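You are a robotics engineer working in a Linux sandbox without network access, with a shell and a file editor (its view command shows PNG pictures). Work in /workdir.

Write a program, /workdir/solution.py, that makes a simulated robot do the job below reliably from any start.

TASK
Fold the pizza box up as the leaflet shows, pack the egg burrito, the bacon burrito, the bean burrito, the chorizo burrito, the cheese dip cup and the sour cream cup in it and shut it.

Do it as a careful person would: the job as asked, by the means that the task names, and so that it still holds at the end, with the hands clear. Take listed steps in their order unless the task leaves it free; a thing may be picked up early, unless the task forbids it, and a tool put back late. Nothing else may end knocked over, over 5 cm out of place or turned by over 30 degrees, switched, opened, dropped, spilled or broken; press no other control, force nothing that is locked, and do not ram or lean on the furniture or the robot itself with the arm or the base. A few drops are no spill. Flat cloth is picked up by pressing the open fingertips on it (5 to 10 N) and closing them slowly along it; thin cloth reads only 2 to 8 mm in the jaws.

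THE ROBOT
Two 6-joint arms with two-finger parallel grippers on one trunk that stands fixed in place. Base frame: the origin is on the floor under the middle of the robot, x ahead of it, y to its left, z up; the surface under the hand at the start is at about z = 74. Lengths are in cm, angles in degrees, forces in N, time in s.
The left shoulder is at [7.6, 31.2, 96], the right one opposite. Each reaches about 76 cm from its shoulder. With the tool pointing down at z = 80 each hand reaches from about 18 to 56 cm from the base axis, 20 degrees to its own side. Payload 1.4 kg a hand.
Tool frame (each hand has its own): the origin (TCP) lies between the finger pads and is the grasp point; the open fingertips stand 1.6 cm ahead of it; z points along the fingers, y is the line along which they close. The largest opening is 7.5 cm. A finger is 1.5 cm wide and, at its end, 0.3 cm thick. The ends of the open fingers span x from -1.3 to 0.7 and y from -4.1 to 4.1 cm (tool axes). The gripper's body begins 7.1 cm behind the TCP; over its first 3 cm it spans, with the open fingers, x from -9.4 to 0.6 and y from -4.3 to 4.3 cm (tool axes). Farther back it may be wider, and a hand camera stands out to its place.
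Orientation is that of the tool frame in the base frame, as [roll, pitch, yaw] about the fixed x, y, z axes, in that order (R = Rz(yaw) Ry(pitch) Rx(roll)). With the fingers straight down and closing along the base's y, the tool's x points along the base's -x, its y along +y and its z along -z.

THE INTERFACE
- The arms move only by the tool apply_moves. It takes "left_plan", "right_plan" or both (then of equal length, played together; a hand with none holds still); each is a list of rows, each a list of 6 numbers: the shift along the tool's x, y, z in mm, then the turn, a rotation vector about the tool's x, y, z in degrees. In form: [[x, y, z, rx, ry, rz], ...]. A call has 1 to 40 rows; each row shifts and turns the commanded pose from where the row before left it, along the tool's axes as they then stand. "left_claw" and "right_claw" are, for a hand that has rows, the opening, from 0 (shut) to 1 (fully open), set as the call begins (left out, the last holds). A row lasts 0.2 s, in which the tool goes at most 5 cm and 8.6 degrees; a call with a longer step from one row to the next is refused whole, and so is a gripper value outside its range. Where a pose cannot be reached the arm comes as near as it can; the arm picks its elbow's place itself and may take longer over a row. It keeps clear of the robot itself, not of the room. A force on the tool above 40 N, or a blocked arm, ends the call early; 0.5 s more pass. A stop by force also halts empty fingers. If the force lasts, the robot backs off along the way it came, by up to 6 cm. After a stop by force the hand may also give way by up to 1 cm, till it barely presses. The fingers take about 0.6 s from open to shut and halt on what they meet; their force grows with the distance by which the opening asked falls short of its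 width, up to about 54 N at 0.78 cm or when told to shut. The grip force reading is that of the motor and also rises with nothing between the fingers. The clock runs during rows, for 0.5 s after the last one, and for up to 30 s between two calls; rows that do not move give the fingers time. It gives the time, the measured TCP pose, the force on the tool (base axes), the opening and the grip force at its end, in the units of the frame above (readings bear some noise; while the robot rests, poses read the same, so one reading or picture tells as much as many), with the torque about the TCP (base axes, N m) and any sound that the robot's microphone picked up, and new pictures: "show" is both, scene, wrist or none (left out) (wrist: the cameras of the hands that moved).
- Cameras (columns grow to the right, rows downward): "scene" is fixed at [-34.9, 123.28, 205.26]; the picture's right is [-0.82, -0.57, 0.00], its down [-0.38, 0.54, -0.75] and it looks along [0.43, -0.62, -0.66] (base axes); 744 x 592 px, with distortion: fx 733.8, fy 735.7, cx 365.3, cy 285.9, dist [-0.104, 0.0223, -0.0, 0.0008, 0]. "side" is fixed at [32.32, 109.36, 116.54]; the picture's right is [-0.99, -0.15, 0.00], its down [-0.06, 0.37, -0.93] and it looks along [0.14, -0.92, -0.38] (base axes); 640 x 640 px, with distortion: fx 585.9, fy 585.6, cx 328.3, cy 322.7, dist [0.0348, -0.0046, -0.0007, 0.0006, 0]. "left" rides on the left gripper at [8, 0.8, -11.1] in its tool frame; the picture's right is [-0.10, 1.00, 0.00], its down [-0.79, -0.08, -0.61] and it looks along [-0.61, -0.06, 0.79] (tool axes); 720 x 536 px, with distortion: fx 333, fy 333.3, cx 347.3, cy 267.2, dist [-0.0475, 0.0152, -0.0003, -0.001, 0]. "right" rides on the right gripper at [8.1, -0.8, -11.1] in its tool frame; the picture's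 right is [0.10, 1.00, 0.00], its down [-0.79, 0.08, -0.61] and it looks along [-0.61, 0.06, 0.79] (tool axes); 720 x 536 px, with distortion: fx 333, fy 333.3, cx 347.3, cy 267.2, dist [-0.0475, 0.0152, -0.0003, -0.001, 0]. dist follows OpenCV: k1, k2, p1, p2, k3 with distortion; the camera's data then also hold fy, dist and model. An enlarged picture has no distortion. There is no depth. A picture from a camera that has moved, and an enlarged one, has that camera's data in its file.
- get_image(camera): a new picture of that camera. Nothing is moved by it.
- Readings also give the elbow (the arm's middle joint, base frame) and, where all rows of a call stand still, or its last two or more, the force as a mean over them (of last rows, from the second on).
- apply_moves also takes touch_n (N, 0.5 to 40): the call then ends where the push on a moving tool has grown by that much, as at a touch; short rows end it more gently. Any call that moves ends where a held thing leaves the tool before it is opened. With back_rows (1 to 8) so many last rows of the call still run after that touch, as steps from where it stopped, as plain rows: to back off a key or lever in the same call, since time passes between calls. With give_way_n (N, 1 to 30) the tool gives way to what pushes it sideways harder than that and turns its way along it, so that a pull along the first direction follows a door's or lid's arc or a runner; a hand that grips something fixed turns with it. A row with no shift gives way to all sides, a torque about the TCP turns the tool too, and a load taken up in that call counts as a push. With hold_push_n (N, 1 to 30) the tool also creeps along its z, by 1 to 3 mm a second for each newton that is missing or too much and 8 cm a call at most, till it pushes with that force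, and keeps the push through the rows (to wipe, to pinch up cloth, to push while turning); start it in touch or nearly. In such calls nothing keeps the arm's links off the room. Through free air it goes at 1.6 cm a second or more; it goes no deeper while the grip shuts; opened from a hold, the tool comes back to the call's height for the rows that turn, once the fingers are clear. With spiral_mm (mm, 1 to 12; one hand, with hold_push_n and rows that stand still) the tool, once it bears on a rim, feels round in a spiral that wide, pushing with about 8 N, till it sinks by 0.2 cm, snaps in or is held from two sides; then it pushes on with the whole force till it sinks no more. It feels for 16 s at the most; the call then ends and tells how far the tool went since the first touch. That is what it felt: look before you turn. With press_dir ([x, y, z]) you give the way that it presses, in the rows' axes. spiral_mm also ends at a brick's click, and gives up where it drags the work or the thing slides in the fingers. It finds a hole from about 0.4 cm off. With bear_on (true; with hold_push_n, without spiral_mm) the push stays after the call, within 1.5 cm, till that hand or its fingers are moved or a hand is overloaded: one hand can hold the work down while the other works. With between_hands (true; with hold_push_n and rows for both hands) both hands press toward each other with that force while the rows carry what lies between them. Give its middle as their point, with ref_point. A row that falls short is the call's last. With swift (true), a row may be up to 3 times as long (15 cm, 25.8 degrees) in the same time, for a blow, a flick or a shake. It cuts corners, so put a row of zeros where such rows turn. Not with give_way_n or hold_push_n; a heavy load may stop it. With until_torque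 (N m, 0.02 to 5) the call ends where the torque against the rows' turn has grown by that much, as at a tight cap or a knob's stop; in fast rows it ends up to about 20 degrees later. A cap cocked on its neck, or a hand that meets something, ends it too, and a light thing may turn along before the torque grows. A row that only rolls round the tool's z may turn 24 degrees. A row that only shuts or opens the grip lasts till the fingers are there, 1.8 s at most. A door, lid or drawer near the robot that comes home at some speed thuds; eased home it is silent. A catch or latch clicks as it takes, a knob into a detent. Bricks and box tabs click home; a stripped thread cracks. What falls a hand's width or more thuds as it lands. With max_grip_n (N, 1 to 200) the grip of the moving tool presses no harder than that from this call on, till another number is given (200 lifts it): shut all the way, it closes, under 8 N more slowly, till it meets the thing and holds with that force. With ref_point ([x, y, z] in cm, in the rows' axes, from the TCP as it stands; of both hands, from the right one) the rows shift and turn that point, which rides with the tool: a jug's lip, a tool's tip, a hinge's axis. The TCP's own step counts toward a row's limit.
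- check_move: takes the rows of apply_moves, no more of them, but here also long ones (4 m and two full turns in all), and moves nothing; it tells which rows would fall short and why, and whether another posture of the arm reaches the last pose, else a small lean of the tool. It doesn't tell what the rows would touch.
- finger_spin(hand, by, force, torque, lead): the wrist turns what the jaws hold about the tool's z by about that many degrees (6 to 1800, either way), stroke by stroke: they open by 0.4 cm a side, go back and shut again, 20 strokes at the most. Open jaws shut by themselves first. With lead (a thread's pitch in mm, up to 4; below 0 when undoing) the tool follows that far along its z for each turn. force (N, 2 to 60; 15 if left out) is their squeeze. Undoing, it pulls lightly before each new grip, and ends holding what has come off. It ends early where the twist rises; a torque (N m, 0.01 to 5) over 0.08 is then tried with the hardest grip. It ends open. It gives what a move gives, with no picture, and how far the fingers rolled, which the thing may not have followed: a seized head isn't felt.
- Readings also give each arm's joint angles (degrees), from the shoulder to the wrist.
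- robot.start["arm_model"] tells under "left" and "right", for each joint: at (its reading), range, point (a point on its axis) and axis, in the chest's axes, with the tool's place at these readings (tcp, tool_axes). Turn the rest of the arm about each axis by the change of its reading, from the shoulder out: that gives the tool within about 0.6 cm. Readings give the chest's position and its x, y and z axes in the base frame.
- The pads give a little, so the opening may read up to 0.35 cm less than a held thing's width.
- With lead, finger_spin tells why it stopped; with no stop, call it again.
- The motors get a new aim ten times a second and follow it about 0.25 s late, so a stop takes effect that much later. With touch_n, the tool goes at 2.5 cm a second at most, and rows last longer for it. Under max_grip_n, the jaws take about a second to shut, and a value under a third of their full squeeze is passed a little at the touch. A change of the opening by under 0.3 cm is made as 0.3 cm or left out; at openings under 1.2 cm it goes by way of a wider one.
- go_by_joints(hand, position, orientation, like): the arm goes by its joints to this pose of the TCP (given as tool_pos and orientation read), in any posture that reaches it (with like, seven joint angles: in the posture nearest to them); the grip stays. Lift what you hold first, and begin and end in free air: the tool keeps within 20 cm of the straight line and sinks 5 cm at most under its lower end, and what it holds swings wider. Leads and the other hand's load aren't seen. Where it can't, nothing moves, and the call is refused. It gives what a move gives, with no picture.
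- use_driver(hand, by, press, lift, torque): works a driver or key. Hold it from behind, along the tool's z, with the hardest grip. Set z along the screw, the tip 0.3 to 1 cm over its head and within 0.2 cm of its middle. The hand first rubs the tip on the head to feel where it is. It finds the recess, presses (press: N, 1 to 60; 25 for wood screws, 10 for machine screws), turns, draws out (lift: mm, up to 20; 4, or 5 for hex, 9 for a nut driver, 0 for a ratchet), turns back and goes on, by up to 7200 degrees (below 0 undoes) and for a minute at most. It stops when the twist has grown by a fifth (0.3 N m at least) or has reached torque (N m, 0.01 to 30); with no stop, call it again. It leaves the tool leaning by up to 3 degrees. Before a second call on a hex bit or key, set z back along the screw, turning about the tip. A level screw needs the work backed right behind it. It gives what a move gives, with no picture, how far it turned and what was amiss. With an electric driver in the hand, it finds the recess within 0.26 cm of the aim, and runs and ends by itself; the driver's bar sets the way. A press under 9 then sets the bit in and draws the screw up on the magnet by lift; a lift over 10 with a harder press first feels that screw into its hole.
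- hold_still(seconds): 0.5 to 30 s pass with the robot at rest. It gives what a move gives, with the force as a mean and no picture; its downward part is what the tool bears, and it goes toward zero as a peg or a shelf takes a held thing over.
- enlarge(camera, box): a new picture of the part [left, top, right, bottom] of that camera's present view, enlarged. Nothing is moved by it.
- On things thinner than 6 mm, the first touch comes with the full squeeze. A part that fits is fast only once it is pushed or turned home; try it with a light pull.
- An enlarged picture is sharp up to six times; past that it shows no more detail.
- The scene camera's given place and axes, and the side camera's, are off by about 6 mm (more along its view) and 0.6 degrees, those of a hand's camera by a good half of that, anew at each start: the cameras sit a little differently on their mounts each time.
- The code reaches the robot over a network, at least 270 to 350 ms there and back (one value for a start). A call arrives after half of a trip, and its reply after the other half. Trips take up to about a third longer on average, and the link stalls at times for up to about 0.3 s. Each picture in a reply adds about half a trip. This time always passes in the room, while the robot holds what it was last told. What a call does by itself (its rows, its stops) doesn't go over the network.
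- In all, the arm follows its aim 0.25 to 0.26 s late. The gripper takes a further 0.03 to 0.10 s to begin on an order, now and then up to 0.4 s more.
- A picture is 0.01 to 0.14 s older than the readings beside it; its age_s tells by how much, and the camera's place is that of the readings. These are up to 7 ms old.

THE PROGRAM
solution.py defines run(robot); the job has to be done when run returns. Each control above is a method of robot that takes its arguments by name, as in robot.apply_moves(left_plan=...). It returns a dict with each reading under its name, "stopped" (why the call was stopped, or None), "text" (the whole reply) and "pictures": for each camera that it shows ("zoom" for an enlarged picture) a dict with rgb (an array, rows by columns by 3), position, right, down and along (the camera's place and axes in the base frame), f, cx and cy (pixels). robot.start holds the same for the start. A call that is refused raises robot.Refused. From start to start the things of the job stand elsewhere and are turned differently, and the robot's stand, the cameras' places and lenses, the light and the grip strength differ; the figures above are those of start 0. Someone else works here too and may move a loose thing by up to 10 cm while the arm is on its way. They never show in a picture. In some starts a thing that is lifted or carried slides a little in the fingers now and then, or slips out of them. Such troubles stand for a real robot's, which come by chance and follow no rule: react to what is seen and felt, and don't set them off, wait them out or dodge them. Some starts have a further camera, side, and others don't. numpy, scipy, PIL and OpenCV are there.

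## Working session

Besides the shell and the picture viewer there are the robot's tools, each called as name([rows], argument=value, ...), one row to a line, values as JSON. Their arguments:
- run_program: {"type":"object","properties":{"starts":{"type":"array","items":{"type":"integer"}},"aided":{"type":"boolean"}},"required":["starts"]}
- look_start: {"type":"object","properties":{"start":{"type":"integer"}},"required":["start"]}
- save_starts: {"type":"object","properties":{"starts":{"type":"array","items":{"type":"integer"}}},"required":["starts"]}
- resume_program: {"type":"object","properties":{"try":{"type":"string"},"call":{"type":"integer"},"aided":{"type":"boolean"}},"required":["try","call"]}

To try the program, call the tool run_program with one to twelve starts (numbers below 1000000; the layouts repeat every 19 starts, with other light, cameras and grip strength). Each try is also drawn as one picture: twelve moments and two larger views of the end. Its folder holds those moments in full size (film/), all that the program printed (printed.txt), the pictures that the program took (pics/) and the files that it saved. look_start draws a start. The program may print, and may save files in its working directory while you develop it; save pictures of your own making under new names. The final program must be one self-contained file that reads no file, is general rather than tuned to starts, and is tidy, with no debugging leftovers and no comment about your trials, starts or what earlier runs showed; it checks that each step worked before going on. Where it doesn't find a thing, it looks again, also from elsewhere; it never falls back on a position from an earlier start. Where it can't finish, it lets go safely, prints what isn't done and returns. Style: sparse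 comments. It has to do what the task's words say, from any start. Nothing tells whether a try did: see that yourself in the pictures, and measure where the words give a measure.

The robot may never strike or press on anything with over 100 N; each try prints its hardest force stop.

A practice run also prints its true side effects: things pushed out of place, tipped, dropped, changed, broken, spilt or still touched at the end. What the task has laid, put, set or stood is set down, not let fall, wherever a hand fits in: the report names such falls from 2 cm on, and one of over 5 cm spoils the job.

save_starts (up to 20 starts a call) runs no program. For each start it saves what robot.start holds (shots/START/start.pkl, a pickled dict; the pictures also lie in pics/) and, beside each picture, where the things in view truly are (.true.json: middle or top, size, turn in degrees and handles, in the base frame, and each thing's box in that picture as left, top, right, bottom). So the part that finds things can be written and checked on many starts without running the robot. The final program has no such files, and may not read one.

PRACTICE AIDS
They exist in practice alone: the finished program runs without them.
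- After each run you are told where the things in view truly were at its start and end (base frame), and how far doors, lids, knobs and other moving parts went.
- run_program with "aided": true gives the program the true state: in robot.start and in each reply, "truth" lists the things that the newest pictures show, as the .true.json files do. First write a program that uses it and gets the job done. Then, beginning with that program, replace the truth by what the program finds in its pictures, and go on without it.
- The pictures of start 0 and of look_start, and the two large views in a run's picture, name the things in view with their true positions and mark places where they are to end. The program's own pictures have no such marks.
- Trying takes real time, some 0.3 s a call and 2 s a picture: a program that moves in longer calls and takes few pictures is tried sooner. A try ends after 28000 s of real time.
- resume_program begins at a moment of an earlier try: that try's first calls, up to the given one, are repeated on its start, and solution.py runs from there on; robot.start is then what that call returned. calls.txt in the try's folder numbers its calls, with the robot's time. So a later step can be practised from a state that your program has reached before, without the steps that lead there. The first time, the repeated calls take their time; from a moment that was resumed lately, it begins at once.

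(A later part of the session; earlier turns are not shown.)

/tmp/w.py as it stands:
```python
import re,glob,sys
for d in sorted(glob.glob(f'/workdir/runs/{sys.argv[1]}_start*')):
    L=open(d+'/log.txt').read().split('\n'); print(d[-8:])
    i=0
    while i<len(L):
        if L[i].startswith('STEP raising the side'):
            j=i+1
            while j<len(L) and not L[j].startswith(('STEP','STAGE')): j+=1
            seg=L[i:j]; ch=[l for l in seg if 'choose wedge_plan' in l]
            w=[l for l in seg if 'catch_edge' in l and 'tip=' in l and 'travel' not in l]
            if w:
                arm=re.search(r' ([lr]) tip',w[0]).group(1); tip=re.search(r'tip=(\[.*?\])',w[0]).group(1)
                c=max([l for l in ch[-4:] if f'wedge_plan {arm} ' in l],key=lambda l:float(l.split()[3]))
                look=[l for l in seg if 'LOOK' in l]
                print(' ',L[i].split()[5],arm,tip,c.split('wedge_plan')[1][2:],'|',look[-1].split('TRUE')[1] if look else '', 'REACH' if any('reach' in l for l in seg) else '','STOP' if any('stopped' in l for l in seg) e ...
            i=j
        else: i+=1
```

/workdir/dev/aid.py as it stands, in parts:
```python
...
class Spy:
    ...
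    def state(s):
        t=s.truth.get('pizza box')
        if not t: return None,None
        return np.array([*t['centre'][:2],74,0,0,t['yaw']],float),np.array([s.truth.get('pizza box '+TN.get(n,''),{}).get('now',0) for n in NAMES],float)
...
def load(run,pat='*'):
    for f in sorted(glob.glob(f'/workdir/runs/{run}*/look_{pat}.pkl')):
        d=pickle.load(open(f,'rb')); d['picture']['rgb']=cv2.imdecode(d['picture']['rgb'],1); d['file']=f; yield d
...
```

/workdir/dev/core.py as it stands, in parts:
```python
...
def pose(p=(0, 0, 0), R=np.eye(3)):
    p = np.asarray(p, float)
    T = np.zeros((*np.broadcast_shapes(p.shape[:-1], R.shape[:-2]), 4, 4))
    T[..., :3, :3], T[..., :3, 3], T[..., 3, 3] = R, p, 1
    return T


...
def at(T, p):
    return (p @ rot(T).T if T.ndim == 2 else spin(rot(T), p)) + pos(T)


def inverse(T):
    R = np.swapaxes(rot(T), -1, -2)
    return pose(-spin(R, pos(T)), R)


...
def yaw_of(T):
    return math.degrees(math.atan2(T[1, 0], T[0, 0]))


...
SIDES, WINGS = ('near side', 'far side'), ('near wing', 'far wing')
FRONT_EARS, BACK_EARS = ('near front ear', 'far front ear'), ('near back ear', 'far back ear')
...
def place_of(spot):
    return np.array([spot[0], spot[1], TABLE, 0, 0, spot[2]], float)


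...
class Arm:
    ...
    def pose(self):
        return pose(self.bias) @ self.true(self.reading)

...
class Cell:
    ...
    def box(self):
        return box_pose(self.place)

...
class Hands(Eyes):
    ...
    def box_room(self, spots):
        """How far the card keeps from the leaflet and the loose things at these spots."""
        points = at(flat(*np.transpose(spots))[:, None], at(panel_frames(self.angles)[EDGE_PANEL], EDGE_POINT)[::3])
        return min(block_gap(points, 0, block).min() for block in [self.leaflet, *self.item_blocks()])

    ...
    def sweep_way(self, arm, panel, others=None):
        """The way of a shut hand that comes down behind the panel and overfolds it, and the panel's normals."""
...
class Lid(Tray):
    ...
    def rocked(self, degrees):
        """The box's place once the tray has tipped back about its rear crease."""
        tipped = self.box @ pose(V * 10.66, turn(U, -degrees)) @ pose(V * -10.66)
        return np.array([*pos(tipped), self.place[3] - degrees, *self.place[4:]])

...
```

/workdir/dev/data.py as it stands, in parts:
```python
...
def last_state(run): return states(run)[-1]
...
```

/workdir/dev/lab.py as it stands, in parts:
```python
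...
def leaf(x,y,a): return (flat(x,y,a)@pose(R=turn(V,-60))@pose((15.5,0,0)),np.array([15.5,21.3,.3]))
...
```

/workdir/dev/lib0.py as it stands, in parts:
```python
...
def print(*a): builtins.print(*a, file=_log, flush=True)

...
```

```bash
cd /workdir; for s in 4 6 10 1; do n=$(grep -m1 'STAGE close' runs/080_start$s/log.txt | sed -E 's/.*#([0-9]+).*/\1/'); dev/lg 080_start$s $n:9999 '^#[0-9]+ shut' | sed -E 's/fs=90 ns=90 ffe=90 //; s/fbe=[0-9]+ //g; s/nbe=[0-9]+ //g; s/[nf]w=[0-9]+ //g; s/[nf]fe=[0-9]+ //g; s/ w=0.00 g=.*//; s/<logged//' | cut -c1-200; done; grep -n 'AIM\|PUT' runs/080_start4/log.txt | tail -14 | sed -E 's/fs=90.*flap=[0-9]+ \|/|/; s/fs=89.*//' | cut -c1-170
```

```text
== 080_start4
#814 shut [[39.3 -10.3 2. ] t0 back=21 lid=-2 flap=58] l tip=[3.9 34. 3.8] F=[0.2 0.7 0.3]
#816 shut [[39.3 -10.3 2. ] t0 top=79 back=90 lid=66 flap=58] l tip=[4. 2.1 11. ] F=[-0.7 0. -2.1]
#819 shut [[39.3 -10.3 2. ] t0 top=79 back=90 lid=75 flap=58] l tip=[4. 1.6 9.3] F=[-0.3 -0.5 -1.8]
#824 shut [[39.3 -10.3 2. ] t0 front=90 top=79 inner=100 lid=75 flap=95] r tip=[-0.4 -8.9 6.1] F=[-0.4 2.3 2.8]
#826 shut [[39.2 -10.2 2. ] t0 front=90 top=79 inner=100 lid=91 flap=89] l tip=[3.8 1.5 5.8] F=[-0.4 -1.1 -9.2]
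#828 shut [[39.2 -10.2 2. ] t0 front=90 top=79 inner=100 lid=91 flap=89] r tip=[-0.1 -10.9 7.9] F=[-0.1 -0.2 1.3]
#830 shut [[39.2 -10.2 2. ] t0 front=90 top=79 inner=100 lid=91 flap=89] l tip=[3.6 1.6 5.7] F=[-0.4 -1. -15. ]
#836 shut [[39.3 -10.2 2. ] t0 front=90 top=79 inner=100 lid=91 flap=89] r tip=[0.1 -10.6 5.8] F=[0.2 0.4 -0.1]
#838 shut [[39.3 -10.2 2. ] t0 top=79 inner=100 lid=91 flap=89] r tip=[-0.1 -17.8 11.7] F=[-0.2 -0.3 1.4]
== 080_start6
#720 shut [[35.4 -8.2 -6. ] t0 top=81 back=21 lid=-2 flap=58] l tip=[3.7 34.2 3.9] F=[0.2 -0.3 -0.1]
#722 shut [[35.4 -8.2 -6. ] t0 top=81 back=90 lid=63 flap=58] l tip=[3.6 1.9 11.2] F=[0.2 0.1 -1.5]
#725 shut [[35.4 -8.2 -6. ] t0 front=90 top=81 back=90 lid=72 flap=58] l tip=[3.7 1.4 9.4] F=[0.2 -0.4 -1.5]
#730 shut [[35.4 -8.2 -6. ] t0 front=90 top=81 inner=98 lid=72 flap=98] r tip=[-0.2 -9.1 6.2] F=[-0.8 2.1 3. ]
#732 shut [[35.4 -7.9 -6. ] t0 front=90 top=81 inner=98 lid=92 flap=88] l tip=[3.5 1.5 5.7] F=[0.3 -1.4 -8.2]
#734 shut [[35.4 -7.9 -6. ] t0 front=90 top=81 inner=98 lid=92 flap=88] r tip=[-0.3 -10.9 7.9] F=[-0.2 -0.5 0.9]
#736 shut [[35.4 -7.9 -6. ] t0 front=90 top=81 inner=98 lid=92 flap=88] l tip=[3.5 1.6 5.5] F=[0.3 -1.4 -14. ]
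#742 shut [[35.4 -7.9 -6. ] t0 front=90 top=81 inner=98 lid=92 flap=88] r tip=[-0.3 -10.6 5.6] F=[-0.7 -0.3 0.6]
#744 shut [[35.4 -7.9 -6. ] t0 top=81 inner=98 back=90 lid=92 flap=88] r tip=[-0.4 -17.9 11.8] F=[-0.3 0.2 -1. ]
== 080_start10
#623 shut [[38.5 -10.4 2. ] t0 back=21 lid=-2 flap=58] l tip=[3.6 33.9 4.4] F=[-0.7 0.5 0.5]
#625 shut [[38.5 -10.4 2. ] t0 top=75 back=90 lid=64 flap=58] l tip=[4.1 1.7 11.1] F=[0.2 0.1 -1.3]
#628 shut [[38.5 -10.4 2. ] t0 front=90 top=75 back=90 lid=74 flap=58] l tip=[4.1 1.2 9.3] F=[0.2 -0.1 -1.3]
#633 shut [[38.5 -10.4 2. ] t0 front=90 top=75 inner=104 lid=74 flap=106] r tip=[-0.4 -8.6 6.1] F=[-0.5 1.6 4.2]
#635 shut [[38.5 -10.4 2. ] t0 front=90 top=75 inner=104 lid=84 flap=99] l tip=[4.2 1.4 7.6] F=[0.2 -4. -12.9]
#637 shut [[38.5 -10.3 2. ] t0 front=90 top=74 inner=104 lid=92 flap=88] r tip=[-0.1 -10.9 8. ] F=[-0.2 -0.2 1.1]
#639 shut [[38.5 -10.3 2. ] t0 front=90 top=74 inner=104 lid=92 flap=88] l tip=[4.1 1.6 5.6] F=[-1. -1. -15.]
#645 shut [[38.5 -10.3 2. ] t0 front=90 top=74 inner=105 lid=92 flap=88] r tip=[-0.3 -10.5 5.6] F=[-0.2 -0.1 1.6]
#647 shut [[38.5 -10.3 2. ] t0 top=74 back=90 lid=92 flap=88] r tip=[-0.3 -17.6 12. ] F=[-0. -0.3 0.6]
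== 080_start1
#809 shut [[38.5 -11.3 0. ] t0 top=84 back=21 flap=58] l tip=[3.9 34.4 4.1] F=[0.8 -1.1 -0.6]
#811 shut [[38.5 -11.3 0. ] t0 top=84 back=90 lid=60 flap=58] l tip=[4.1 2.1 11.2] F=[-0.6 -0.4 -2.5]
#814 shut [[38.5 -11.3 0. ] t0 front=90 top=84 back=90 lid=71 flap=58] l tip=[4.1 1.5 9.4] F=[-0.4 -0.6 -2.4]
#819 shut [[38.5 -11.3 0. ] t0 front=90 top=84 inner=96 lid=73 flap=110] r tip=[-0.3 -9.2 5.9] F=[-0.7 2.7 3.1]
#821 shut [[38.5 -11.3 0. ] t0 front=89 top=84 inner=96 lid=79 flap=106] l tip=[4.1 1.9 8.4] F=[0.9 -7.2 -16.6]
#823 shut [[38.5 -11.2 0. ] t0 front=90 top=83 inner=96 lid=91 flap=89] r tip=[-0.1 -11.2 7.8] F=[-0.2 0.1 1.5]
#825 shut [[38.5 -11.2 0. ] t0 front=90 top=83 inner=96 lid=91 flap=89] l tip=[4.1 1.8 5.7] F=[-0.3 -2.7 -17.2]
#831 shut [[38.5 -11.2 0. ] t0 front=90 top=88 inner=91 lid=91 flap=89] r tip=[-0.3 -10.5 5.9] F=[0.4 0.4 -1.9]
#833 shut [[38.5 -11.3 0. ] t0 front=90 top=88 inner=91 back=90 lid=91 fw=92] r tip=[-0.2 -17.9 11.6] F=[-0.3 -0.3 1.6]
725:#667 PUT egg burrito [36.7 -3.9 -0.4] | TRUE [36.1, -2.7, 76.1] -179.0 t0
739:#679 AIM r [(239, 22)] [ 39.1 -11.3  -0.7] b=[-0.   0.  -0.1] | TRUE [ 39.1 -10.1   1. ] t0 
745:#685 PUT bacon burrito [36.2 -8.3 -0.7] | TRUE [35.9, -7.3, 76.1] 2.0 t0
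759:#697 AIM r [(214, 25)] [ 39.  -11.3  -0.6] b=[ 0. -0. -0.] | TRUE [ 39.  -10.1   1. ] t0 
766:#704 PUT bean burrito [ 36.2 -12.9  -0.7] | TRUE [36.2, -11.8, 76.1] -179.0 t0
782:#718 AIM r [(151, 24)] [ 39.1 -11.3  -0.6] b=[-0.  0.  0.] | TRUE [ 39.  -10.1   1. ] t0 
789:#725 PUT chorizo burrito [ 36.  -17.4  -0.6] | TRUE [35.9, -16.1, 76.1] 2.0 t0
800:#734 PUT cheese dip cup [69.4 31.9  0. ] | TRUE [68.0, 34.0, 75.7] -85.0 t0
817:#749 PUT cheese dip cup [69.4 32.1  0. ] | TRUE [68.0, 34.0, 75.7] -85.0 t0
844:#774 PUT cheese dip cup [50. 32.  0.] | TRUE [48.5, 33.2, 75.7] -86.0 t0
857:#787 AIM l [(148, 52)] [ 39.4 -12.5  -0.7] b=[-0.   0.1 -0.1] | TRUE [ 39.  -10.3   1. ] t0 
863:#793 PUT cheese dip cup [45.2 -7.4 -1. ] | TRUE [45.1, -6.4, 76.0] 3.0 t0
877:#805 AIM l [(98, 24)] [ 40.7 -13.5  -0. ] b=[-0.1  0.1 -0.2] | TRUE [ 39.  -10.3   1. ] t0 
882:#810 PUT sour cream cup [ 45.4 -16.2  -0.7] | TRUE [46.0, -15.1, 76.0] -174.0 t0
```

```bash
cd /workdir; cat dev/lab.py dev/data.py | head -90; dev/lg 080_start18 420:560 'STEP|LOOK|PRINT|choose|spot' | sed -E 's/fs=90 ns=90 ffe=90 //; s/fbe=[0-9]+ //g; s/nbe=[0-9]+ //g; s/[nf]fe=[0-9]+ //g; s/front=90 top=90 inner=90//' | cut -c1-200 | tail -42
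```

```text
"""offline planning helper"""
import sys,time; sys.path.insert(0,'/workdir/dev')
from core import *
np.set_printoptions(suppress=True,precision=1,linewidth=200)
def leaf(x,y,a): return (flat(x,y,a)@pose(R=turn(V,-60))@pose((15.5,0,0)),np.array([15.5,21.3,.3]))
class Off(Job):
    def __init__(s,place,up=(),foot=(60,0,0),**angles):
        s.left,s.right=s.arms=Arm('left'),Arm('right'); s.items={}; s.leaflet=leaf(*foot); s.angles=np.zeros(len(NAMES)); s.random=np.random.default_rng(0); s.firm=(); s.packed=[]; s.edge=(0,15); s.misses=0; s.clicks=0
        s.place=place_of(place)
        for a in s.arms: a.aim=a.reading=pose((27,46*a.side,100),DOWN)
        for n in up: s.expect(n,90)
        for n,a in angles.items(): s.expect(n.replace('_',' '),a)
    def why(s,arm,way,opening=0,skip=()):
        q,slack=arm.joints(way); m,r=arm.balls(q,opening)
        print('q',q[[0,len(q)//2,-1]].round().tolist()); print('slack',slack); print('bar',block_gap(m,r,CROSSBAR)); print('table',(m[...,4:,2]-r[4:]).min(-1)-74); print('leaf',block_gap(m,r,s.leaflet))
        for n,b in zip([n for n in NAMES if n not in skip],s.panel_blocks(skip)):
            g=block_gap(m[...,FINGER_BALLS:,:],r[FINGER_BALLS:],b)
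            if g.min()<1: print(n,g)
TRAY=SIDES+FRONT_EARS+FRONT+BACK_EARS
def zx(T): return f'z={np.round(T[:3,2],2).tolist()} x={np.round(T[:3,0],2).tolist()}'
class Dry(Off):
    """follows every command exactly; no pictures"""
    def play(s,arm,aims,options):
        arm.aim=arm.reading=aims[-1]; c=options.get(arm.name+'_claw'); s.n=getattr(s,'n',0)+1
        if c is not None: arm.opening=c*7.5 or (.8 if 'max_grip_n' in options and options['max_grip_n']<100 else 0)
        z=at(np.array(aims),TIP)[:,2].min()-TABLE
        return {'stopped':None}
    def take_over(s,arm): arm.astray=False
    def view(s,arm): return None
    def aim(s,arm,way,panel='base'): s.frame(panel); return way
    def inspect(s,arm,*panels):
        arm.mount=pose((8,0,-11),turn(V,-37)@turn(UP,90)); s.spread(panels); s.overlook(arm,panels,[]); print('  inspect',arm.name,panels,s.spot)
    def choose(s,arm,ways,*a,**k):
        b,sc=super().choose(arm,ways,*a,**k); f=sys._getframe(1)
        if f.f_code.co_name=='pick_way': f=f.f_back
        if sc<0 and not getattr(s,'mute',0): print('   choose',f.f_code.co_name,arm.name,round(sc,1))
        return b,sc
    def best_spot(s,*a):
        s.mute=1; t=time.time(); r=super().best_spot(*a); s.mute=0; print('   spot',r,round(time.time()-t,1),'s'); return r
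    def achieve(s,what,*a,**k): print(what); return super().achieve(what,*a,**k)
"""recorded views with truth"""
import sys,glob,pickle,copy; sys.path.insert(0,'/workdir/dev')
from viz import *
import core
def states(run):
    S=[]; fh=open(f'/workdir/runs/{run}/state.pkl','rb')
    try:
        while 1: S.append(pickle.load(fh))
    except EOFError: return S
def last_state(run): return states(run)[-1]
def views_of(run,lo=0,hi=9999,hide=True):
    leaf=last_state(run)[2]['leaflet']
    fs=sorted(glob.glob(f'/workdir/runs/{run}/look_*.pkl')); last=None
    for f in fs[::-1]:
        last=pickle.load(open(f,'rb'))
        if 'arms' in last: break
    for f in fs:
        if not lo<=int(f[-8:-4])<=hi: continue
        d=pickle.load(open(f,'rb'))
        if 'arms' not in d: continue
        d['picture']['rgb']=cv2.imdecode(d['picture']['rgb'],1)
        for a,b in zip(d['arms'],last['arms']): a.offsets,a.shift,a.white=b.offsets,b.shift,b.white
        arm=[a for a in d['arms'] if a.name==d['camera']][0]
        v=View(d['picture'],arm)
        for e in d['arms']: v.hide(*e.balls(e.joints(e.pose)[0],e.opening))
        if leaf is not None and hide: v.hide(at(leaf[0],LEAFLET_BALLS),np.full(len(LEAFLET_BALLS),2.4))
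        d['bgr']=np.ascontiguousarray(d['picture']['rgb'][...,::-1]); d['all']=last['items']
        yield v,d
== 080_start18
#428 LOOK l [(316, 3), (313, 1)] [38.9 -11.3 8.3] b=[0. -0. 0.]  back=8 lid=2 fw=50 nw=57 | TRUE [39.2 -10.4 10. ] t0 fs=89 ns=89 front=90 top=79 inner=102 fw=51
STEP folding the flap #428 t=1106 cpu=134
 spot [39. -11. 0.]
#433 LOOK l [(267, 0), (323, 4)] [38.7 -11. 0.9] b=[-0. 0. -0.3]  back=7 lid=2 fw=49 nw=54 | TRUE [39.1 -9.8 2. ] t0 fs=89 ns=89 front=90 top=79 inner=102 lid=-2
 choose pinch_way l 1.3 z=[0.35, -0.87, -0.35] x=[-0.93, -0.35, -0.05]
#445 LOOK l [(382, 11), (331, 34)] [39. -10.9 0.5] b=[0. 0. -0.3]  back=7 lid=2 fw=52 nw=56 flap=57 | TRUE [39.2 -9.8 2. ] t0 fs=89 ns=89 front=90 top=79 inner=102 nw=57
 spot [39. -11. 0.]
#450 LOOK l [(246, 28), (363, 3)] [39.1 -10.9 0.7] b=[0. -0. -0.1]  back=7 lid=2 fw=51 nw=56 flap=56 | TRUE [39.2 -9.8 2. ] t0 fs=89 ns=89 front=90 top=79 inner=102 nw=57
STEP squaring the wings #455 t=1177 cpu=143
 choose sweep_way l 1.6 z=[-0.32, -0.56, -0.77] x=[-0.1, 0.82, -0.56]
 choose sweep_way l -42.9 z=[-0.0, -0.5, -0.87] x=[-0.87, -0.43, 0.25]
 choose lid_press_way r 1.0 z=[0.0, 0.41, -0.91] x=[-1.0, 0.0, 0.0]
PRINT squaring the wings: the right hand has no room
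#459 LOOK r [(389, 23), (411, 9)] [39. -10.6 0.2] b=[0. 0. 0.]  back=8 lid=2 fw=51 nw=57 flap=54 | TRUE [39.2 -9.8 2. ] t0 ns=89 front=90 top=77 inner=102 back=10 lid=-2 nw=57
STEP squaring the wings #459 t=1192 cpu=150
 choose sweep_way l 1.6 z=[-0.32, -0.56, -0.77] x=[-0.1, 0.82, -0.56]
 choose sweep_way l -42.7 z=[-0.0, -0.64, -0.77] x=[-1.0, 0.0, 0.0]
 choose lid_press_way r 1.0 z=[0.0, 0.41, -0.91] x=[-1.0, 0.0, 0.0]
PRINT squaring the wings: the right hand has no room
#464 LOOK r [(389, 23), (408, 8)] [39. -10.6 0.2] b=[0. 0. 0.]  back=8 lid=2 fw=52 nw=57 flap=53 | TRUE [39.2 -9.8 2. ] t0 ns=89 front=90 top=77 inner=102 back=10 lid=-2 nw=57
STEP squaring the wings #464 t=1213 cpu=158
 choose sweep_way l 1.6 z=[-0.32, -0.56, -0.77] x=[-0.1, 0.82, -0.56]
 choose sweep_way l -42.6 z=[-0.0, -0.64, -0.77] x=[-1.0, 0.0, -0.0]
 choose lid_press_way r 1.0 z=[0.0, 0.41, -0.91] x=[-1.0, 0.0, 0.0]
PRINT squaring the wings: the right hand has no room
#469 LOOK r [(390, 22), (414, 10)] [39. -10.6 0.2] b=[0. 0. 0.]  back=8 lid=2 fw=51 nw=57 flap=52 | TRUE [39.2 -9.8 2. ] t0 ns=89 front=90 top=77 inner=102 back=10 lid=-2 nw=5
 spot [39. -11. 0.]
STEP packing the egg burrito #470 t=1239 cpu=165
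STEP packing the bacon burrito #487 t=1271 cpu=167
STEP packing the bean burrito #506 t=1311 cpu=168
STEP packing the chorizo burrito #524 t=1344 cpu=170
STEP packing the cheese dip cup #544 t=1385 cpu=172
STEP packing the sour cream cup #560 t=1424 cpu=179
```

```bash
cd /workdir; dev/lg 080_start16 0:9999 'STEP|LOOK|PRINT|TXT|choose wedge|spot|AIM' | cut -c1-200 | sed -n 8,70p; python3 /tmp/w.py 080_start16
```

```text
 choose wedge_plan r -81.3 z=[0.21, 0.01, -0.98] x=[-0.04, 1.0, 0.0]
 choose wedge_plan l -343.9 z=[-0.16, -0.51, -0.85] x=[0.14, -0.86, 0.49]
 choose wedge_plan r -221.8 z=[-0.2, 0.49, -0.85] x=[0.07, 0.87, 0.49]
 spot [33. -4. 2.1]
#93 LOOK r [(214, 6), (204, 11)] [33. -3.4 1. ] b=[-0. 0. -0.1] | TRUE [33.1 -3.9 1. ] t0
 choose wedge_plan l -381.1 z=[0.21, -0.17, -0.96] x=[0.02, 0.99, -0.17]
 choose wedge_plan r -381.3 z=[0.21, 0.09, -0.97] x=[0.04, -1.0, -0.09]
 choose wedge_plan l -1.0 z=[-0.19, -0.35, -0.92] x=[-0.09, 0.94, -0.33]
 choose wedge_plan r 0.3 z=[-0.21, -0.0, -0.98] x=[-0.02, 1.0, 0.0]
#96 AIM r [(78, 47)] [32.6 -3.6 1.1] b=[0. 0. -0.] | TRUE [33.1 -3.9 1. ] t0
 TXT 114 ['stopped in row 4 (right hand): the held thing left the tool; the commanded pose is now the measured one']
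#125 LOOK r [(276, 5), (201, 14)] [33.5 -3.4 -0.2] b=[0. -0. 0.] fs=77 | TRUE [33.6 -3.6 0. ] t0 fs=75
STEP raising the side walls #125 t=339 cpu=60
 choose wedge_plan l -363.1 z=[0.2, -0.26, -0.94] x=[0.06, 0.97, -0.25]
 choose wedge_plan r -364.5 z=[0.21, 0.17, -0.96] x=[0.03, -0.98, -0.17]
 spot [47. -4. -10.]
#127 AIM r [(69, 34)] [33.3 -3.5 0.2] b=[0. 0. 0.] fs=75 | TRUE [33.6 -3.6 0. ] t0 fs=75
#137 LOOK r [(296, 10), (300, 5)] [47.2 -3.9 -9.2] b=[0. 0. -0.1] fs=77 | TRUE [47.2 -4. -9. ] t0 fs=75
 choose wedge_plan l -127.3 z=[0.1, -0.52, -0.85] x=[-0.24, -0.84, 0.49]
 choose wedge_plan r -7.9 z=[0.26, 0.46, -0.85] x=[-0.04, -0.87, -0.49]
#139 AIM r [(199, 6)] [47. -3.5 -8.9] b=[0. -0. -0.3] fs=75 | TRUE [47.2 -4. -9. ] t0 fs=75
#167 LOOK r [(345, 34), (258, 6)] [46.8 -4.8 -8.1] b=[0. 0. -0.1] fs=76 | TRUE [46.9 -5. -8. ] t0 fs=74
STEP raising the side walls #167 t=445 cpu=68
 choose wedge_plan l -78.4 z=[0.11, -0.52, -0.85] x=[-0.22, -0.84, 0.49]
 choose wedge_plan r -42.4 z=[0.25, 0.47, -0.85] x=[-0.02, -0.87, -0.49]
 spot [47. -4. -10.]
#169 AIM r [(82, 27)] [46.9 -5.2 -8. ] b=[-0. 0. 0.] fs=76 | TRUE [46.9 -5. -8. ] t0 fs=74
#179 LOOK r [(261, 8), (341, 8)] [47.3 -4.4 -9.3] b=[-0. 0. -0.1] fs=76 | TRUE [47.3 -4.5 -9. ] t0
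 choose wedge_plan l -144.7 z=[0.1, -0.52, -0.85] x=[-0.24, -0.84, 0.49]
 choose wedge_plan r -6.5 z=[0.26, 0.46, -0.85] x=[-0.04, -0.87, -0.49]
#181 AIM r [(197, 6)] [47.1 -4. -9. ] b=[0. -0. -0.3] fs=74 | TRUE [47.3 -4.5 -9. ] t0 fs=75
#205 LOOK r [(369, 22), (301, 5)] [46.8 -4.8 -6.9] b=[0. 0. -0.] fs=76 | TRUE [46.9 -5. -7. ] t0
STEP raising the side walls #205 t=546 cpu=79
 choose wedge_plan l -46.7 z=[0.12, -0.52, -0.85] x=[-0.21, -0.85, 0.49]
 choose wedge_plan r -43.6 z=[0.24, 0.47, -0.85] x=[-0.0, -0.87, -0.49]
 spot [47. -4. -10.]
#207 AIM r [(82, 24)] [46.9 -5.1 -6.8] b=[-0. 0. 0.] fs=75 | TRUE [46.9 -5. -7. ] t0 fs=74
#217 LOOK r [(259, 9), (308, 6)] [47.3 -4.5 -9.4] b=[-0. 0. -0.1] fs=76 | TRUE [47.4 -4.6 -9. ] t0 fs=75
 choose wedge_plan l -148.8 z=[0.1, -0.52, -0.85] x=[-0.24, -0.84, 0.49]
 choose wedge_plan r -6.4 z=[0.26, 0.46, -0.85] x=[-0.04, -0.87, -0.49]
#219 AIM r [(196, 7)] [47.1 -4.1 -9.2] b=[0. -0. -0.3] fs=75 | TRUE [47.4 -4.6 -9. ] t0 fs=75
#247 LOOK r [(291, 4), (286, 14)] [46.2 -5.2 -7.6] b=[0. -0. 0.] fs=74 ns=2 | TRUE [46.3 -5.4 -7. ] t0 fs=74
STEP raising the side walls #247 t=647 cpu=91
 choose wedge_plan l -81.9 z=[0.11, -0.52, -0.85] x=[-0.22, -0.84, 0.49]
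 choose wedge_plan r -49.3 z=[0.24, 0.47, -0.85] x=[-0.01, -0.87, -0.49]
 spot [47. -4. -10.]
#249 AIM r [(79, 24)] [46.2 -5.7 -7.5] b=[0. 0. 0.1] fs=74 ns=2 | TRUE [46.3 -5.4 -7. ] t0 fs=74
#259 LOOK r [(259, 10), (300, 6)] [47.2 -4.2 -8.9] b=[-0. 0. -0.1] fs=76 ns=2 | TRUE [47.3 -4.4 -9. ] t0 fs=75
 choose wedge_plan l -122.8 z=[0.1, -0.52, -0.85] x=[-0.24, -0.84, 0.49]
 choose wedge_plan r -7.9 z=[0.26, 0.47, -0.85] x=[-0.03, -0.87, -0.49]
#261 AIM r [(197, 7)] [47. -3.9 -8.7] b=[0. -0. -0.2] fs=75 ns=2 | TRUE [47.3 -4.4 -9. ] t0 fs=75
#290 LOOK r [(301, 3), (273, 14)] [45.6 -5. -7.1] b=[0. -0. -0.] fs=74 ns=2 | TRUE [45.7 -5.2 -7. ] t0 fs=74
STEP raising the side walls #290 t=745 cpu=101
 choose wedge_plan l -88.8 z=[0.12, -0.52, -0.85] x=[-0.21, -0.85, 0.49]
 choose wedge_plan r -52.2 z=[0.24, 0.47, -0.85] x=[-0.0, -0.87, -0.49]
 spot [47. -4. -10.]
#292 AIM r [(79, 29)] [45.6 -5.4 -6.9] b=[-0. 0. 0.1] fs=74 ns=2 | TRUE [45.7 -5.2 -7. ] t0 fs=74
#302 LOOK r [(258, 14), (308, 6)] [47.4 -4.3 -9.4] b=[-0. 0. -0.1] fs=76 ns=2 | TRUE [47.5 -4.5 -9. ] t0 fs=75
 choose wedge_plan l -154.3 z=[0.1, -0.52, -0.85] x=[-0.24, -0.84, 0.49]
 choose wedge_plan r -5.7 z=[0.26, 0.46, -0.85] x=[-0.04, -0.87, -0.49]
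#304 AIM r [(199, 5)] [47.2 -4. -9.2] b=[0. -0. -0.2] fs=75 ns=2 | TRUE [47.5 -4.5 -9. ] t0 fs=75
#328 LOOK r [(302, 6), (316, 16)] [47. -5.1 -7.7] b=[0. 0. 0.] fs=75 ns=2 | TRUE [47.1 -5.2 -7. ] t0 fs=74
STEP raising the side walls #328 t=840 cpu=111
```

```bash
cd /workdir; cat > /tmp/e.py <<'EOF'
import sys; sys.path.insert(0,'/workdir/dev')
from data import *
import glob,json
for d in sorted(glob.glob('/workdir/runs/07[89]_*')+glob.glob('/workdir/runs/080_*')):
    r=d.split('/')[-1]
    try: S=last_state(r)[2]
    except Exception as e: continue
    L=S['leaflet']
    print(r,'edge',np.round(S['edge'],2),'leaflet foot',np.round(at(L[0],(-15.5,0,0)),1),round(yaw_of(L[0])))
S=last_state('080_start16')[2]
im=(S['bare'][::-1,::-1]*255).astype(np.uint8); im=cv2.cvtColor(cv2.resize(im,None,fx=6,fy=6,interpolation=0),cv2.COLOR_GRAY2BGR)
for y in range(-80,80): cv2.circle(im,(int((79-y)*6+3),int((89-np.polyval(S['edge'],y))*6+3)),1,(0,0,255))
cv2.imwrite('/tmp/b.png',im)
EOF
dev/py /tmp/e.py; dev/lg 080_start16 138:166; ls runs/080_start16 | grep -v look_ | head -20
```

```text
078_start0 edge [ 0.  25.5] leaflet foot [73.7 17.9 74. ] -3
078_start11 edge [ 0.  26.5] leaflet foot [77.5 -1.9 74. ] 0
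078_start14 edge [-0.01 25.  ] leaflet foot [75.5 -0.9 74. ] 2
078_start17 edge [ 0.  14.5] leaflet foot [62.  -6.8 74. ] -3
078_start2 edge [ 0.02 21.  ] leaflet foot [72.3  9.5 74. ] -4
078_start3 edge [ 0.  15.5] leaflet foot [54.   0.6 74. ] 6
078_start7 edge [-0.01 26.  ] leaflet foot [76.1 -2.2 74. ] 0
078_start9 edge [ 0.  26.5] leaflet foot [73.5  6.3 74. ] -7
079_start0 edge [ 0.  25.5] leaflet foot [74.2 17.8 74. ] -1
079_start10 edge [ 0.03 21.  ] leaflet foot [60.5 -0.8 74. ] 8
079_start14 edge [-0.02 25.  ] leaflet foot [74.8  0.  74. ] 0
079_start16 edge [-0.01 30.  ] leaflet foot [71.2  0.2 74. ] 4
079_start17 edge [ 0.  14.5] leaflet foot [61.9 -6.7 74. ] -4
079_start2 edge [ 0.03 21.  ] leaflet foot [72.8  9.1 74. ] -1
079_start7 edge [-0.01 26.  ] leaflet foot [76.4 -3.  74. ] 4
080_start1 edge [ 0.  16.5] leaflet foot [64.9  4.5 74. ] 8
080_start10 edge [ 0.03 21.  ] leaflet foot [60.8 -1.  74. ] 7
080_start12 edge [-0.02 15.  ] leaflet foot [63.3  3.8 74. ] 2
080_start13 edge [ 0.  15.5] leaflet foot [53.3  4.5 74. ] 10
080_start15 edge [-0.03 20.  ] leaflet foot [70.2 -1.  74. ] 3
080_start16 edge [-0.01 30.  ] leaflet foot [70.8  0.4 74. ] 1
080_start18 edge [ 0.04 15.5 ] leaflet foot [53.6  0.1 74. ] 1
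080_start3 edge [ 0.  15.5] leaflet foot [53.8  1.5 74. ] 0
080_start4 edge [ 0.04 20.5 ] leaflet foot [66.9  5.8 74. ] -2
080_start5 edge [-0.05 16.  ] leaflet foot [65.6  2.7 74. ] 2
080_start6 edge [ 0.02 15.  ] leaflet foot [ 48.7 -10.6  74. ] -10
080_start8 edge [ 0.02 14.5 ] leaflet foot [64.3  7.8 74. ] 1
== 080_start16
#139 AIM r [(199, 6)] [47. -3.5 -8.9] b=[0. -0. -0.3] fs=75 | TRUE [47.2 -4. -9. ] t0 fs=75
#140 catch_edge<wedge r tip=[-13.6 3.7 2. ] F=[-0.3 -0.1 0.3] w=6.50 g=0
#141 catch_edge<wedge r tip=[-13.7 3.7 1.1] F=[3.2 4.5 -10.4] w=6.50 g=0
#142 catch_edge<wedge r tip=[-10.6 3.3 2. ] F=[2.7 3.3 -7.4] w=6.50 g=0
#143 catch_edge<wedge r tip=[-11.1 2.6 0.5] F=[1.9 -0.4 -20.6] w=6.47 g=0
#144 catch_edge<wedge r tip=[-11. 2.6 0.5] F=[1.9 -0.5 -20.9] w=6.47 g=0
#145 catch_edge<wedge r tip=[-11. 2.6 0.5] F=[2. -0.4 -21.5] w=6.47 g=0
#146 catch_edge<wedge r tip=[-11. 2.5 0.5] F=[1.9 -0.5 -21.3] w=6.47 g=0
#147 catch_edge<wedge r tip=[-11.1 2.5 0.4] F=[2. -0.5 -20.8] w=6.47 g=0
#148 catch_edge<wedge r tip=[-11. 2.6 0.4] F=[1.9 -0.6 -20.9] w=6.50 g=0
#149 catch_edge<wedge r tip=[-10.9 2.6 0.4] F=[1.8 -0.8 -20.7] w=6.50 g=0
#150 catch_edge<wedge r tip=[-10.9 2.6 0.4] F=[1.8 -0.8 -20.7] w=6.50 g=0
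#151 catch_edge<wedge r tip=[-10.9 2.6 0.3] F=[1.8 -0.9 -20.6] w=6.50 g=0
#152 catch_edge<wedge r tip=[-10.9 2.6 0.3] F=[1.7 -1. -20.5] w=6.50 g=0
#153 catch_edge<wedge r tip=[-10.8 2.7 0.4] F=[1.7 -1.1 -20.3] w=6.50 g=0
#154 wedge<side_wall r tip=[-10.8 2.6 0.4] F=[2. -0.5 -20.6] w=4.03 g=4
#155 wedge<side_wall r tip=[-9.7 2.3 0.6] F=[1.8 -2.3 -11.9] w=0.00 g=12
#156 wedge<side_wall r tip=[-14. 1.9 0.6] F=[-0.3 -1.6 -14.9] w=7.23 g=0
#157 wedge<side_wall r tip=[-13.8 1.3 0.4] F=[-2.6 -2.1 -13.5] w=4.46 g=4
#158 wedge<side_wall r tip=[-11.9 1. 0.8] F=[-1.9 -0.8 -7.7] w=0.00 g=44
#159 wedge<side_wall r tip=[-11.6 1. 0.6] F=[0.9 -0.1 -9.7] w=0.00 g=44
#160 wedge<side_wall r tip=[-12. 0.8 1.5] F=[0.1 0.5 -1. ] w=0.00 g=43
#161 lift_off<wedge r tip=[-12.2 0.5 1.5] F=[0. 0.1 -0.6] w=0.00 g=44
#162 set_grip<lift_off r tip=[-12.2 0.5 1.5] F=[0.1 0.2 -0.7] w=5.45 g=0
#163 lift_off<wedge r tip=[-12.2 0.6 7.5] F=[-0. 0.1 -0.9] w=5.45 g=0
calls.txt
film
film.png
insp_0068.pkl
insp_0093.pkl
insp_0125.pkl
insp_0137.pkl
insp_0167.pkl
insp_0179.pkl
insp_0205.pkl
insp_0217.pkl
insp_0247.pkl
insp_0259.pkl
insp_0290.pkl
insp_0302.pkl
insp_0328.pkl
insp_0340.pkl
insp_0367.pkl
log.txt
pics
```

```bash
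cd /workdir; dev/m 080_start16 125:168 3 520
```

```text
/workdir/runs/080_start16 7
```

View /tmp/a.png

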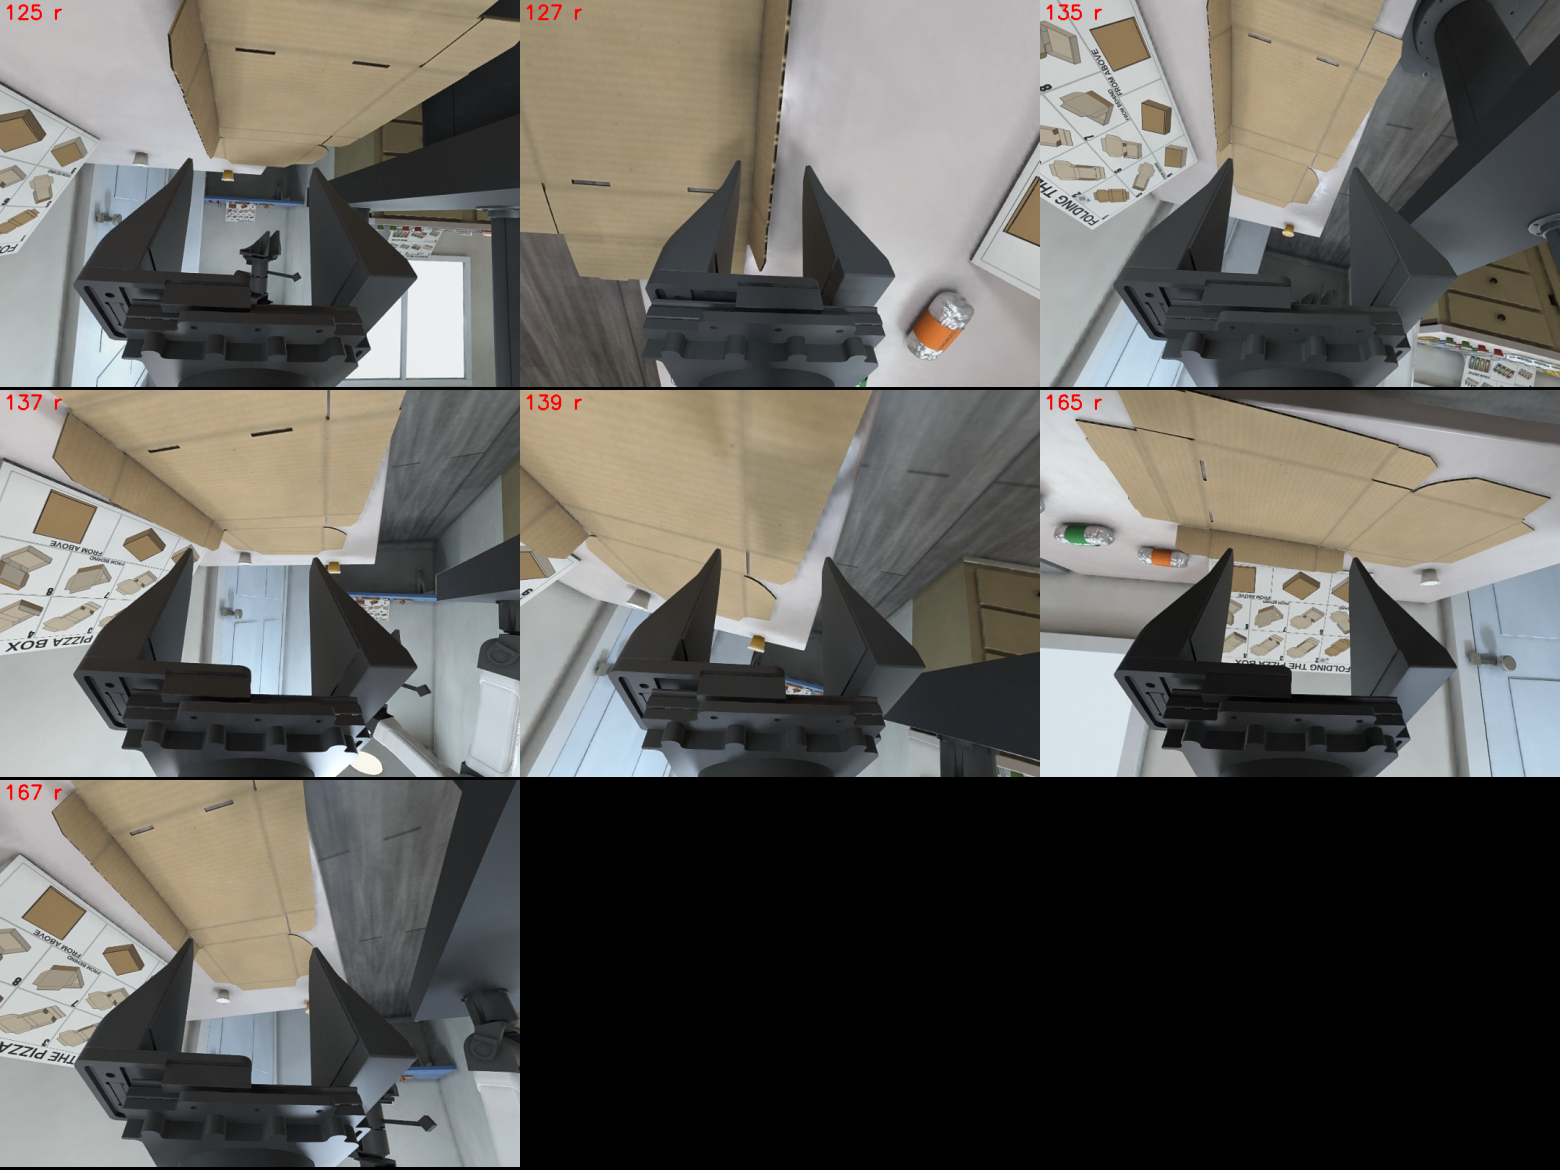

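View /tmp/b.png

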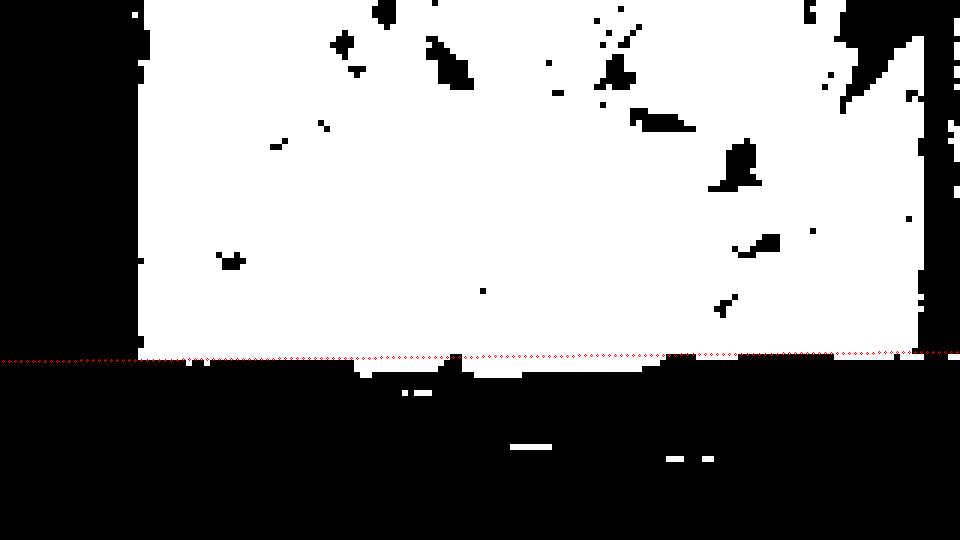

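```bash
cd /workdir; cat >> dev/lab.py <<'EOF'
def restore(run,call,cls=None):
    import pickle
    fh=open(f'/workdir/runs/{run}/state.pkl','rb'); S=None
    try:
        while 1:
            x=pickle.load(fh)
            if x[1]>call: break
            S=x
    except EOFError: pass
    s=(cls or Off)((38,0,0)); s.__dict__.update(S[2]); return s
EOF
cat > /tmp/e.py <<'EOF'
from lab import *
for run,call in (('080_start3',337),('080_start18',None)):
  if call:
    s=restore(run,call); grip=inverse(s.box)@s.right.pose
    for gu in (0,4,-4):
      print('grip u',gu)
      for x in (33,35.5,38,40.5):
        row=[]
        for y in (-4,0,4):
          for yaw in (-8,0,8):
            s.place=place_of((x,y,yaw)); held=[s.box@pose(U*gu)@grip]
            row.append('/'.join(f'{min(way(s.left,ear,held)[0] for way in (s.pinch_way,s.squeeze_way)):.0f}' for ear in BACK_EARS)+f'({s.box_room([s.spot]):.0f})')
        print(x,'  '.join(row))
EOF
dev/py /tmp/e.py
```

```text
grip u 0
33 -47/1(2)  -211/1(6)  -474/2(9)  -0/1(3)  -67/1(6)  -320/2(8)  0/0(4)  -62/1(5)  -154/1(4)
35.5 -31/1(0)  -156/2(4)  -402/2(6)  2/1(0)  -54/1(4)  -255/2(6)  2/0(1)  0/1(5)  -71/1(4)
38 0/0(0)  -111/2(1)  -343/2(4)  2/1(0)  -42/1(1)  -204/2(4)  2/0(0)  1/1(2)  -54/2(4)
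40.5 1/-53(0)  -73/-34(0)  -293/1(1)  2/-45(0)  -31/-30(0)  -163/1(2)  2/-45(0)  2/-30(0)  -54/1(2)
grip u 4
33 -35/2(2)  -211/2(6)  -474/2(9)  -0/2(3)  -67/2(6)  -320/2(8)  0/2(4)  -62/2(5)  -154/2(4)
35.5 0/2(0)  -156/2(4)  -402/2(6)  2/2(0)  -36/2(4)  -255/2(6)  2/2(1)  2/2(5)  -71/2(4)
38 1/0(0)  -111/2(1)  -343/2(4)  2/0(0)  -35/1(1)  -204/2(4)  2/0(0)  2/2(2)  -38/2(4)
40.5 2/-44(0)  -73/-31(0)  -293/1(1)  2/-44(0)  0/-31(0)  -163/1(2)  2/-45(0)  2/-31(0)  -36/1(2)
grip u -4
33 -66/-32(2)  -211/0(6)  -474/1(9)  -45/-36(3)  -82/0(6)  -320/1(8)  -48/-40(4)  -62/1(5)  -154/1(4)
35.5 -64/-41(0)  -156/0(4)  -402/1(6)  -42/-35(0)  -81/0(4)  -255/1(6)  1/-38(1)  -39/-32(5)  -76/1(4)
38 -35/-39(0)  -111/-32(1)  -343/1(4)  0/-43(0)  -59/0(1)  -204/1(4)  1/-43(0)  -36/-0(2)  -75/1(4)
40.5 -33/-53(0)  -73/-33(0)  -293/1(1)  1/-44(0)  -57/-35(0)  -163/0(2)  2/-45(0)  -34/-39(0)  -74/1(2)
```

```bash
cd /workdir; cat > /tmp/e2.py <<'EOF'
from lab import *
s=restore('080_start18',455)
for foot in ((53.6,0,1),(53.3,4.5,10),(48.7,-10.6,-10),(52,5,-8)):
    s.leaflet=leaf(*foot); print(foot)
    for x in (33,35,37,39,41):
        row=[]
        for y in (-14,-11,-8):
          for yaw in (-6,0,6,12):
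            s.place=place_of((x,y,yaw)); room=s.box_room([s.spot]); s.place=s.rocked(s.slope)
            row.append('/'.join(f'{s.sweep_way(s.left,w,[])[0]:.0f}' for w in WINGS)+('' if room>.5 else '!'))
          row.append('|')
        print(x,' '.join(row))
EOF
time dev/py /tmp/e2.py
```

```text
(53.6, 0, 1)
33 -0/0 -112/2 -141/3 -153/3 | -1/0 -114/2 -144/3 -153/3 | -1/1 -114/3 -145/3 -154/3 |
35 1/-35 -52/1 -128/3 -144/3 | 1/-36 -55/1 -129/3 -144/3 | 0/-36 -58/2 -130/3 -145/3 |
37 2/-50 -0/-0 -82/2 -129/3 | 2/-50 -0/-0 -85/3 -130/3 | 2/-47 -1/1 -88/3 -131/3 |
39 2/-56 2/-44 -3/1 -97/3 | 2/-53 2/-44 -4/1 -100/3 | 2/-43 1/-36 -4/2 -103/3 |
41 2/-59! 2/-51 1/-32 -9/2 | 2/-55! 2/-50 1/-0 -9/3 | 2/-43! 2/-34 0/1 -9/3 |
(53.3, 4.5, 10)
33 -0/-33 -112/1 -141/2 -153/2 | -1/-38 -114/1 -144/2 -153/2 | -1/-42 -114/0 -145/2 -154/3 |
35 1/-48 -52/-1 -128/2 -144/2 | 1/-47 -55/-1 -129/1 -144/2 | 0/-49 -58/-36 -130/1 -145/3 |
37 2/-53 -0/-44 -82/0 -129/2 | 2/-55 -0/-47 -85/-0 -130/2 | 2/-57 -1/-47 -88/-1 -131/3 |
39 2/-59! 2/-51 -3/-35 -97/1 | 2/-59! 2/-52 -4/-40 -100/1 | 2/-58! 1/-54 -4/-44 -103/1 |
41 2/-62! 2/-57 1/-47 -9/-1 | 2/-64! 2/-58 1/-51 -9/-1 | 2/-61! 2/-55! 0/-50 -9/-31 |
(48.7, -10.6, -10)
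33 -0/3 -112/3 -141/3 -153/3 | -1/3 -114/3 -144/3 -153/3 | -1/3 -114/3 -145/3 -154/3 |
35 1/3 -52/3 -128/3! -144/3! | 1/3 -55/3 -129/3 -144/3! | 0/3 -58/3 -130/3 -145/3! |
37 2/3! -0/3! -82/3! -129/3! | 2/3! -0/3! -85/3! -130/3! | 2/3 -1/3! -88/3! -131/3! |
39 2/3! 2/3! -3/3! -97/3! | 2/3! 2/3! -4/3! -100/3! | 2/3! 1/3! -4/3! -103/3! |
41 2/3! 2/3! 1/3! -9/3! | 2/3! 2/3! 1/3! -9/3! | 2/3! 2/3! 0/3! -9/3! |
(52, 5, -8)
33 -0/0 -112/3 -141/3 -153/3 | -1/0 -114/3 -144/3 -153/3 | -1/1 -114/3 -145/3 -154/3 |
35 1/-36 -52/1 -128/3 -144/3 | 1/-2 -55/2 -129/3 -144/3 | 0/-1 -58/2 -130/3 -145/3 |
37 2/-50 -0/-0 -82/2 -129/3 | 2/-48 -0/0 -85/3 -130/3! | 2/-45 -1/1 -88/3 -131/3! |
39 2/-57! 2/-43! -3/1! -97/3! | 2/-54! 2/-39! -4/2! -100/3! | 2/-51! 1/-35! -4/2! -103/3! |
41 2/-61! 2/-51! 1/-0! -9/2! | 2/-61! 2/-50! 1/0! -9/3! | 2/-57! 2/-48! 0/1! -9/3! |
real	8m19.464s
user	7m35.755s
sys	0m43.749s
```

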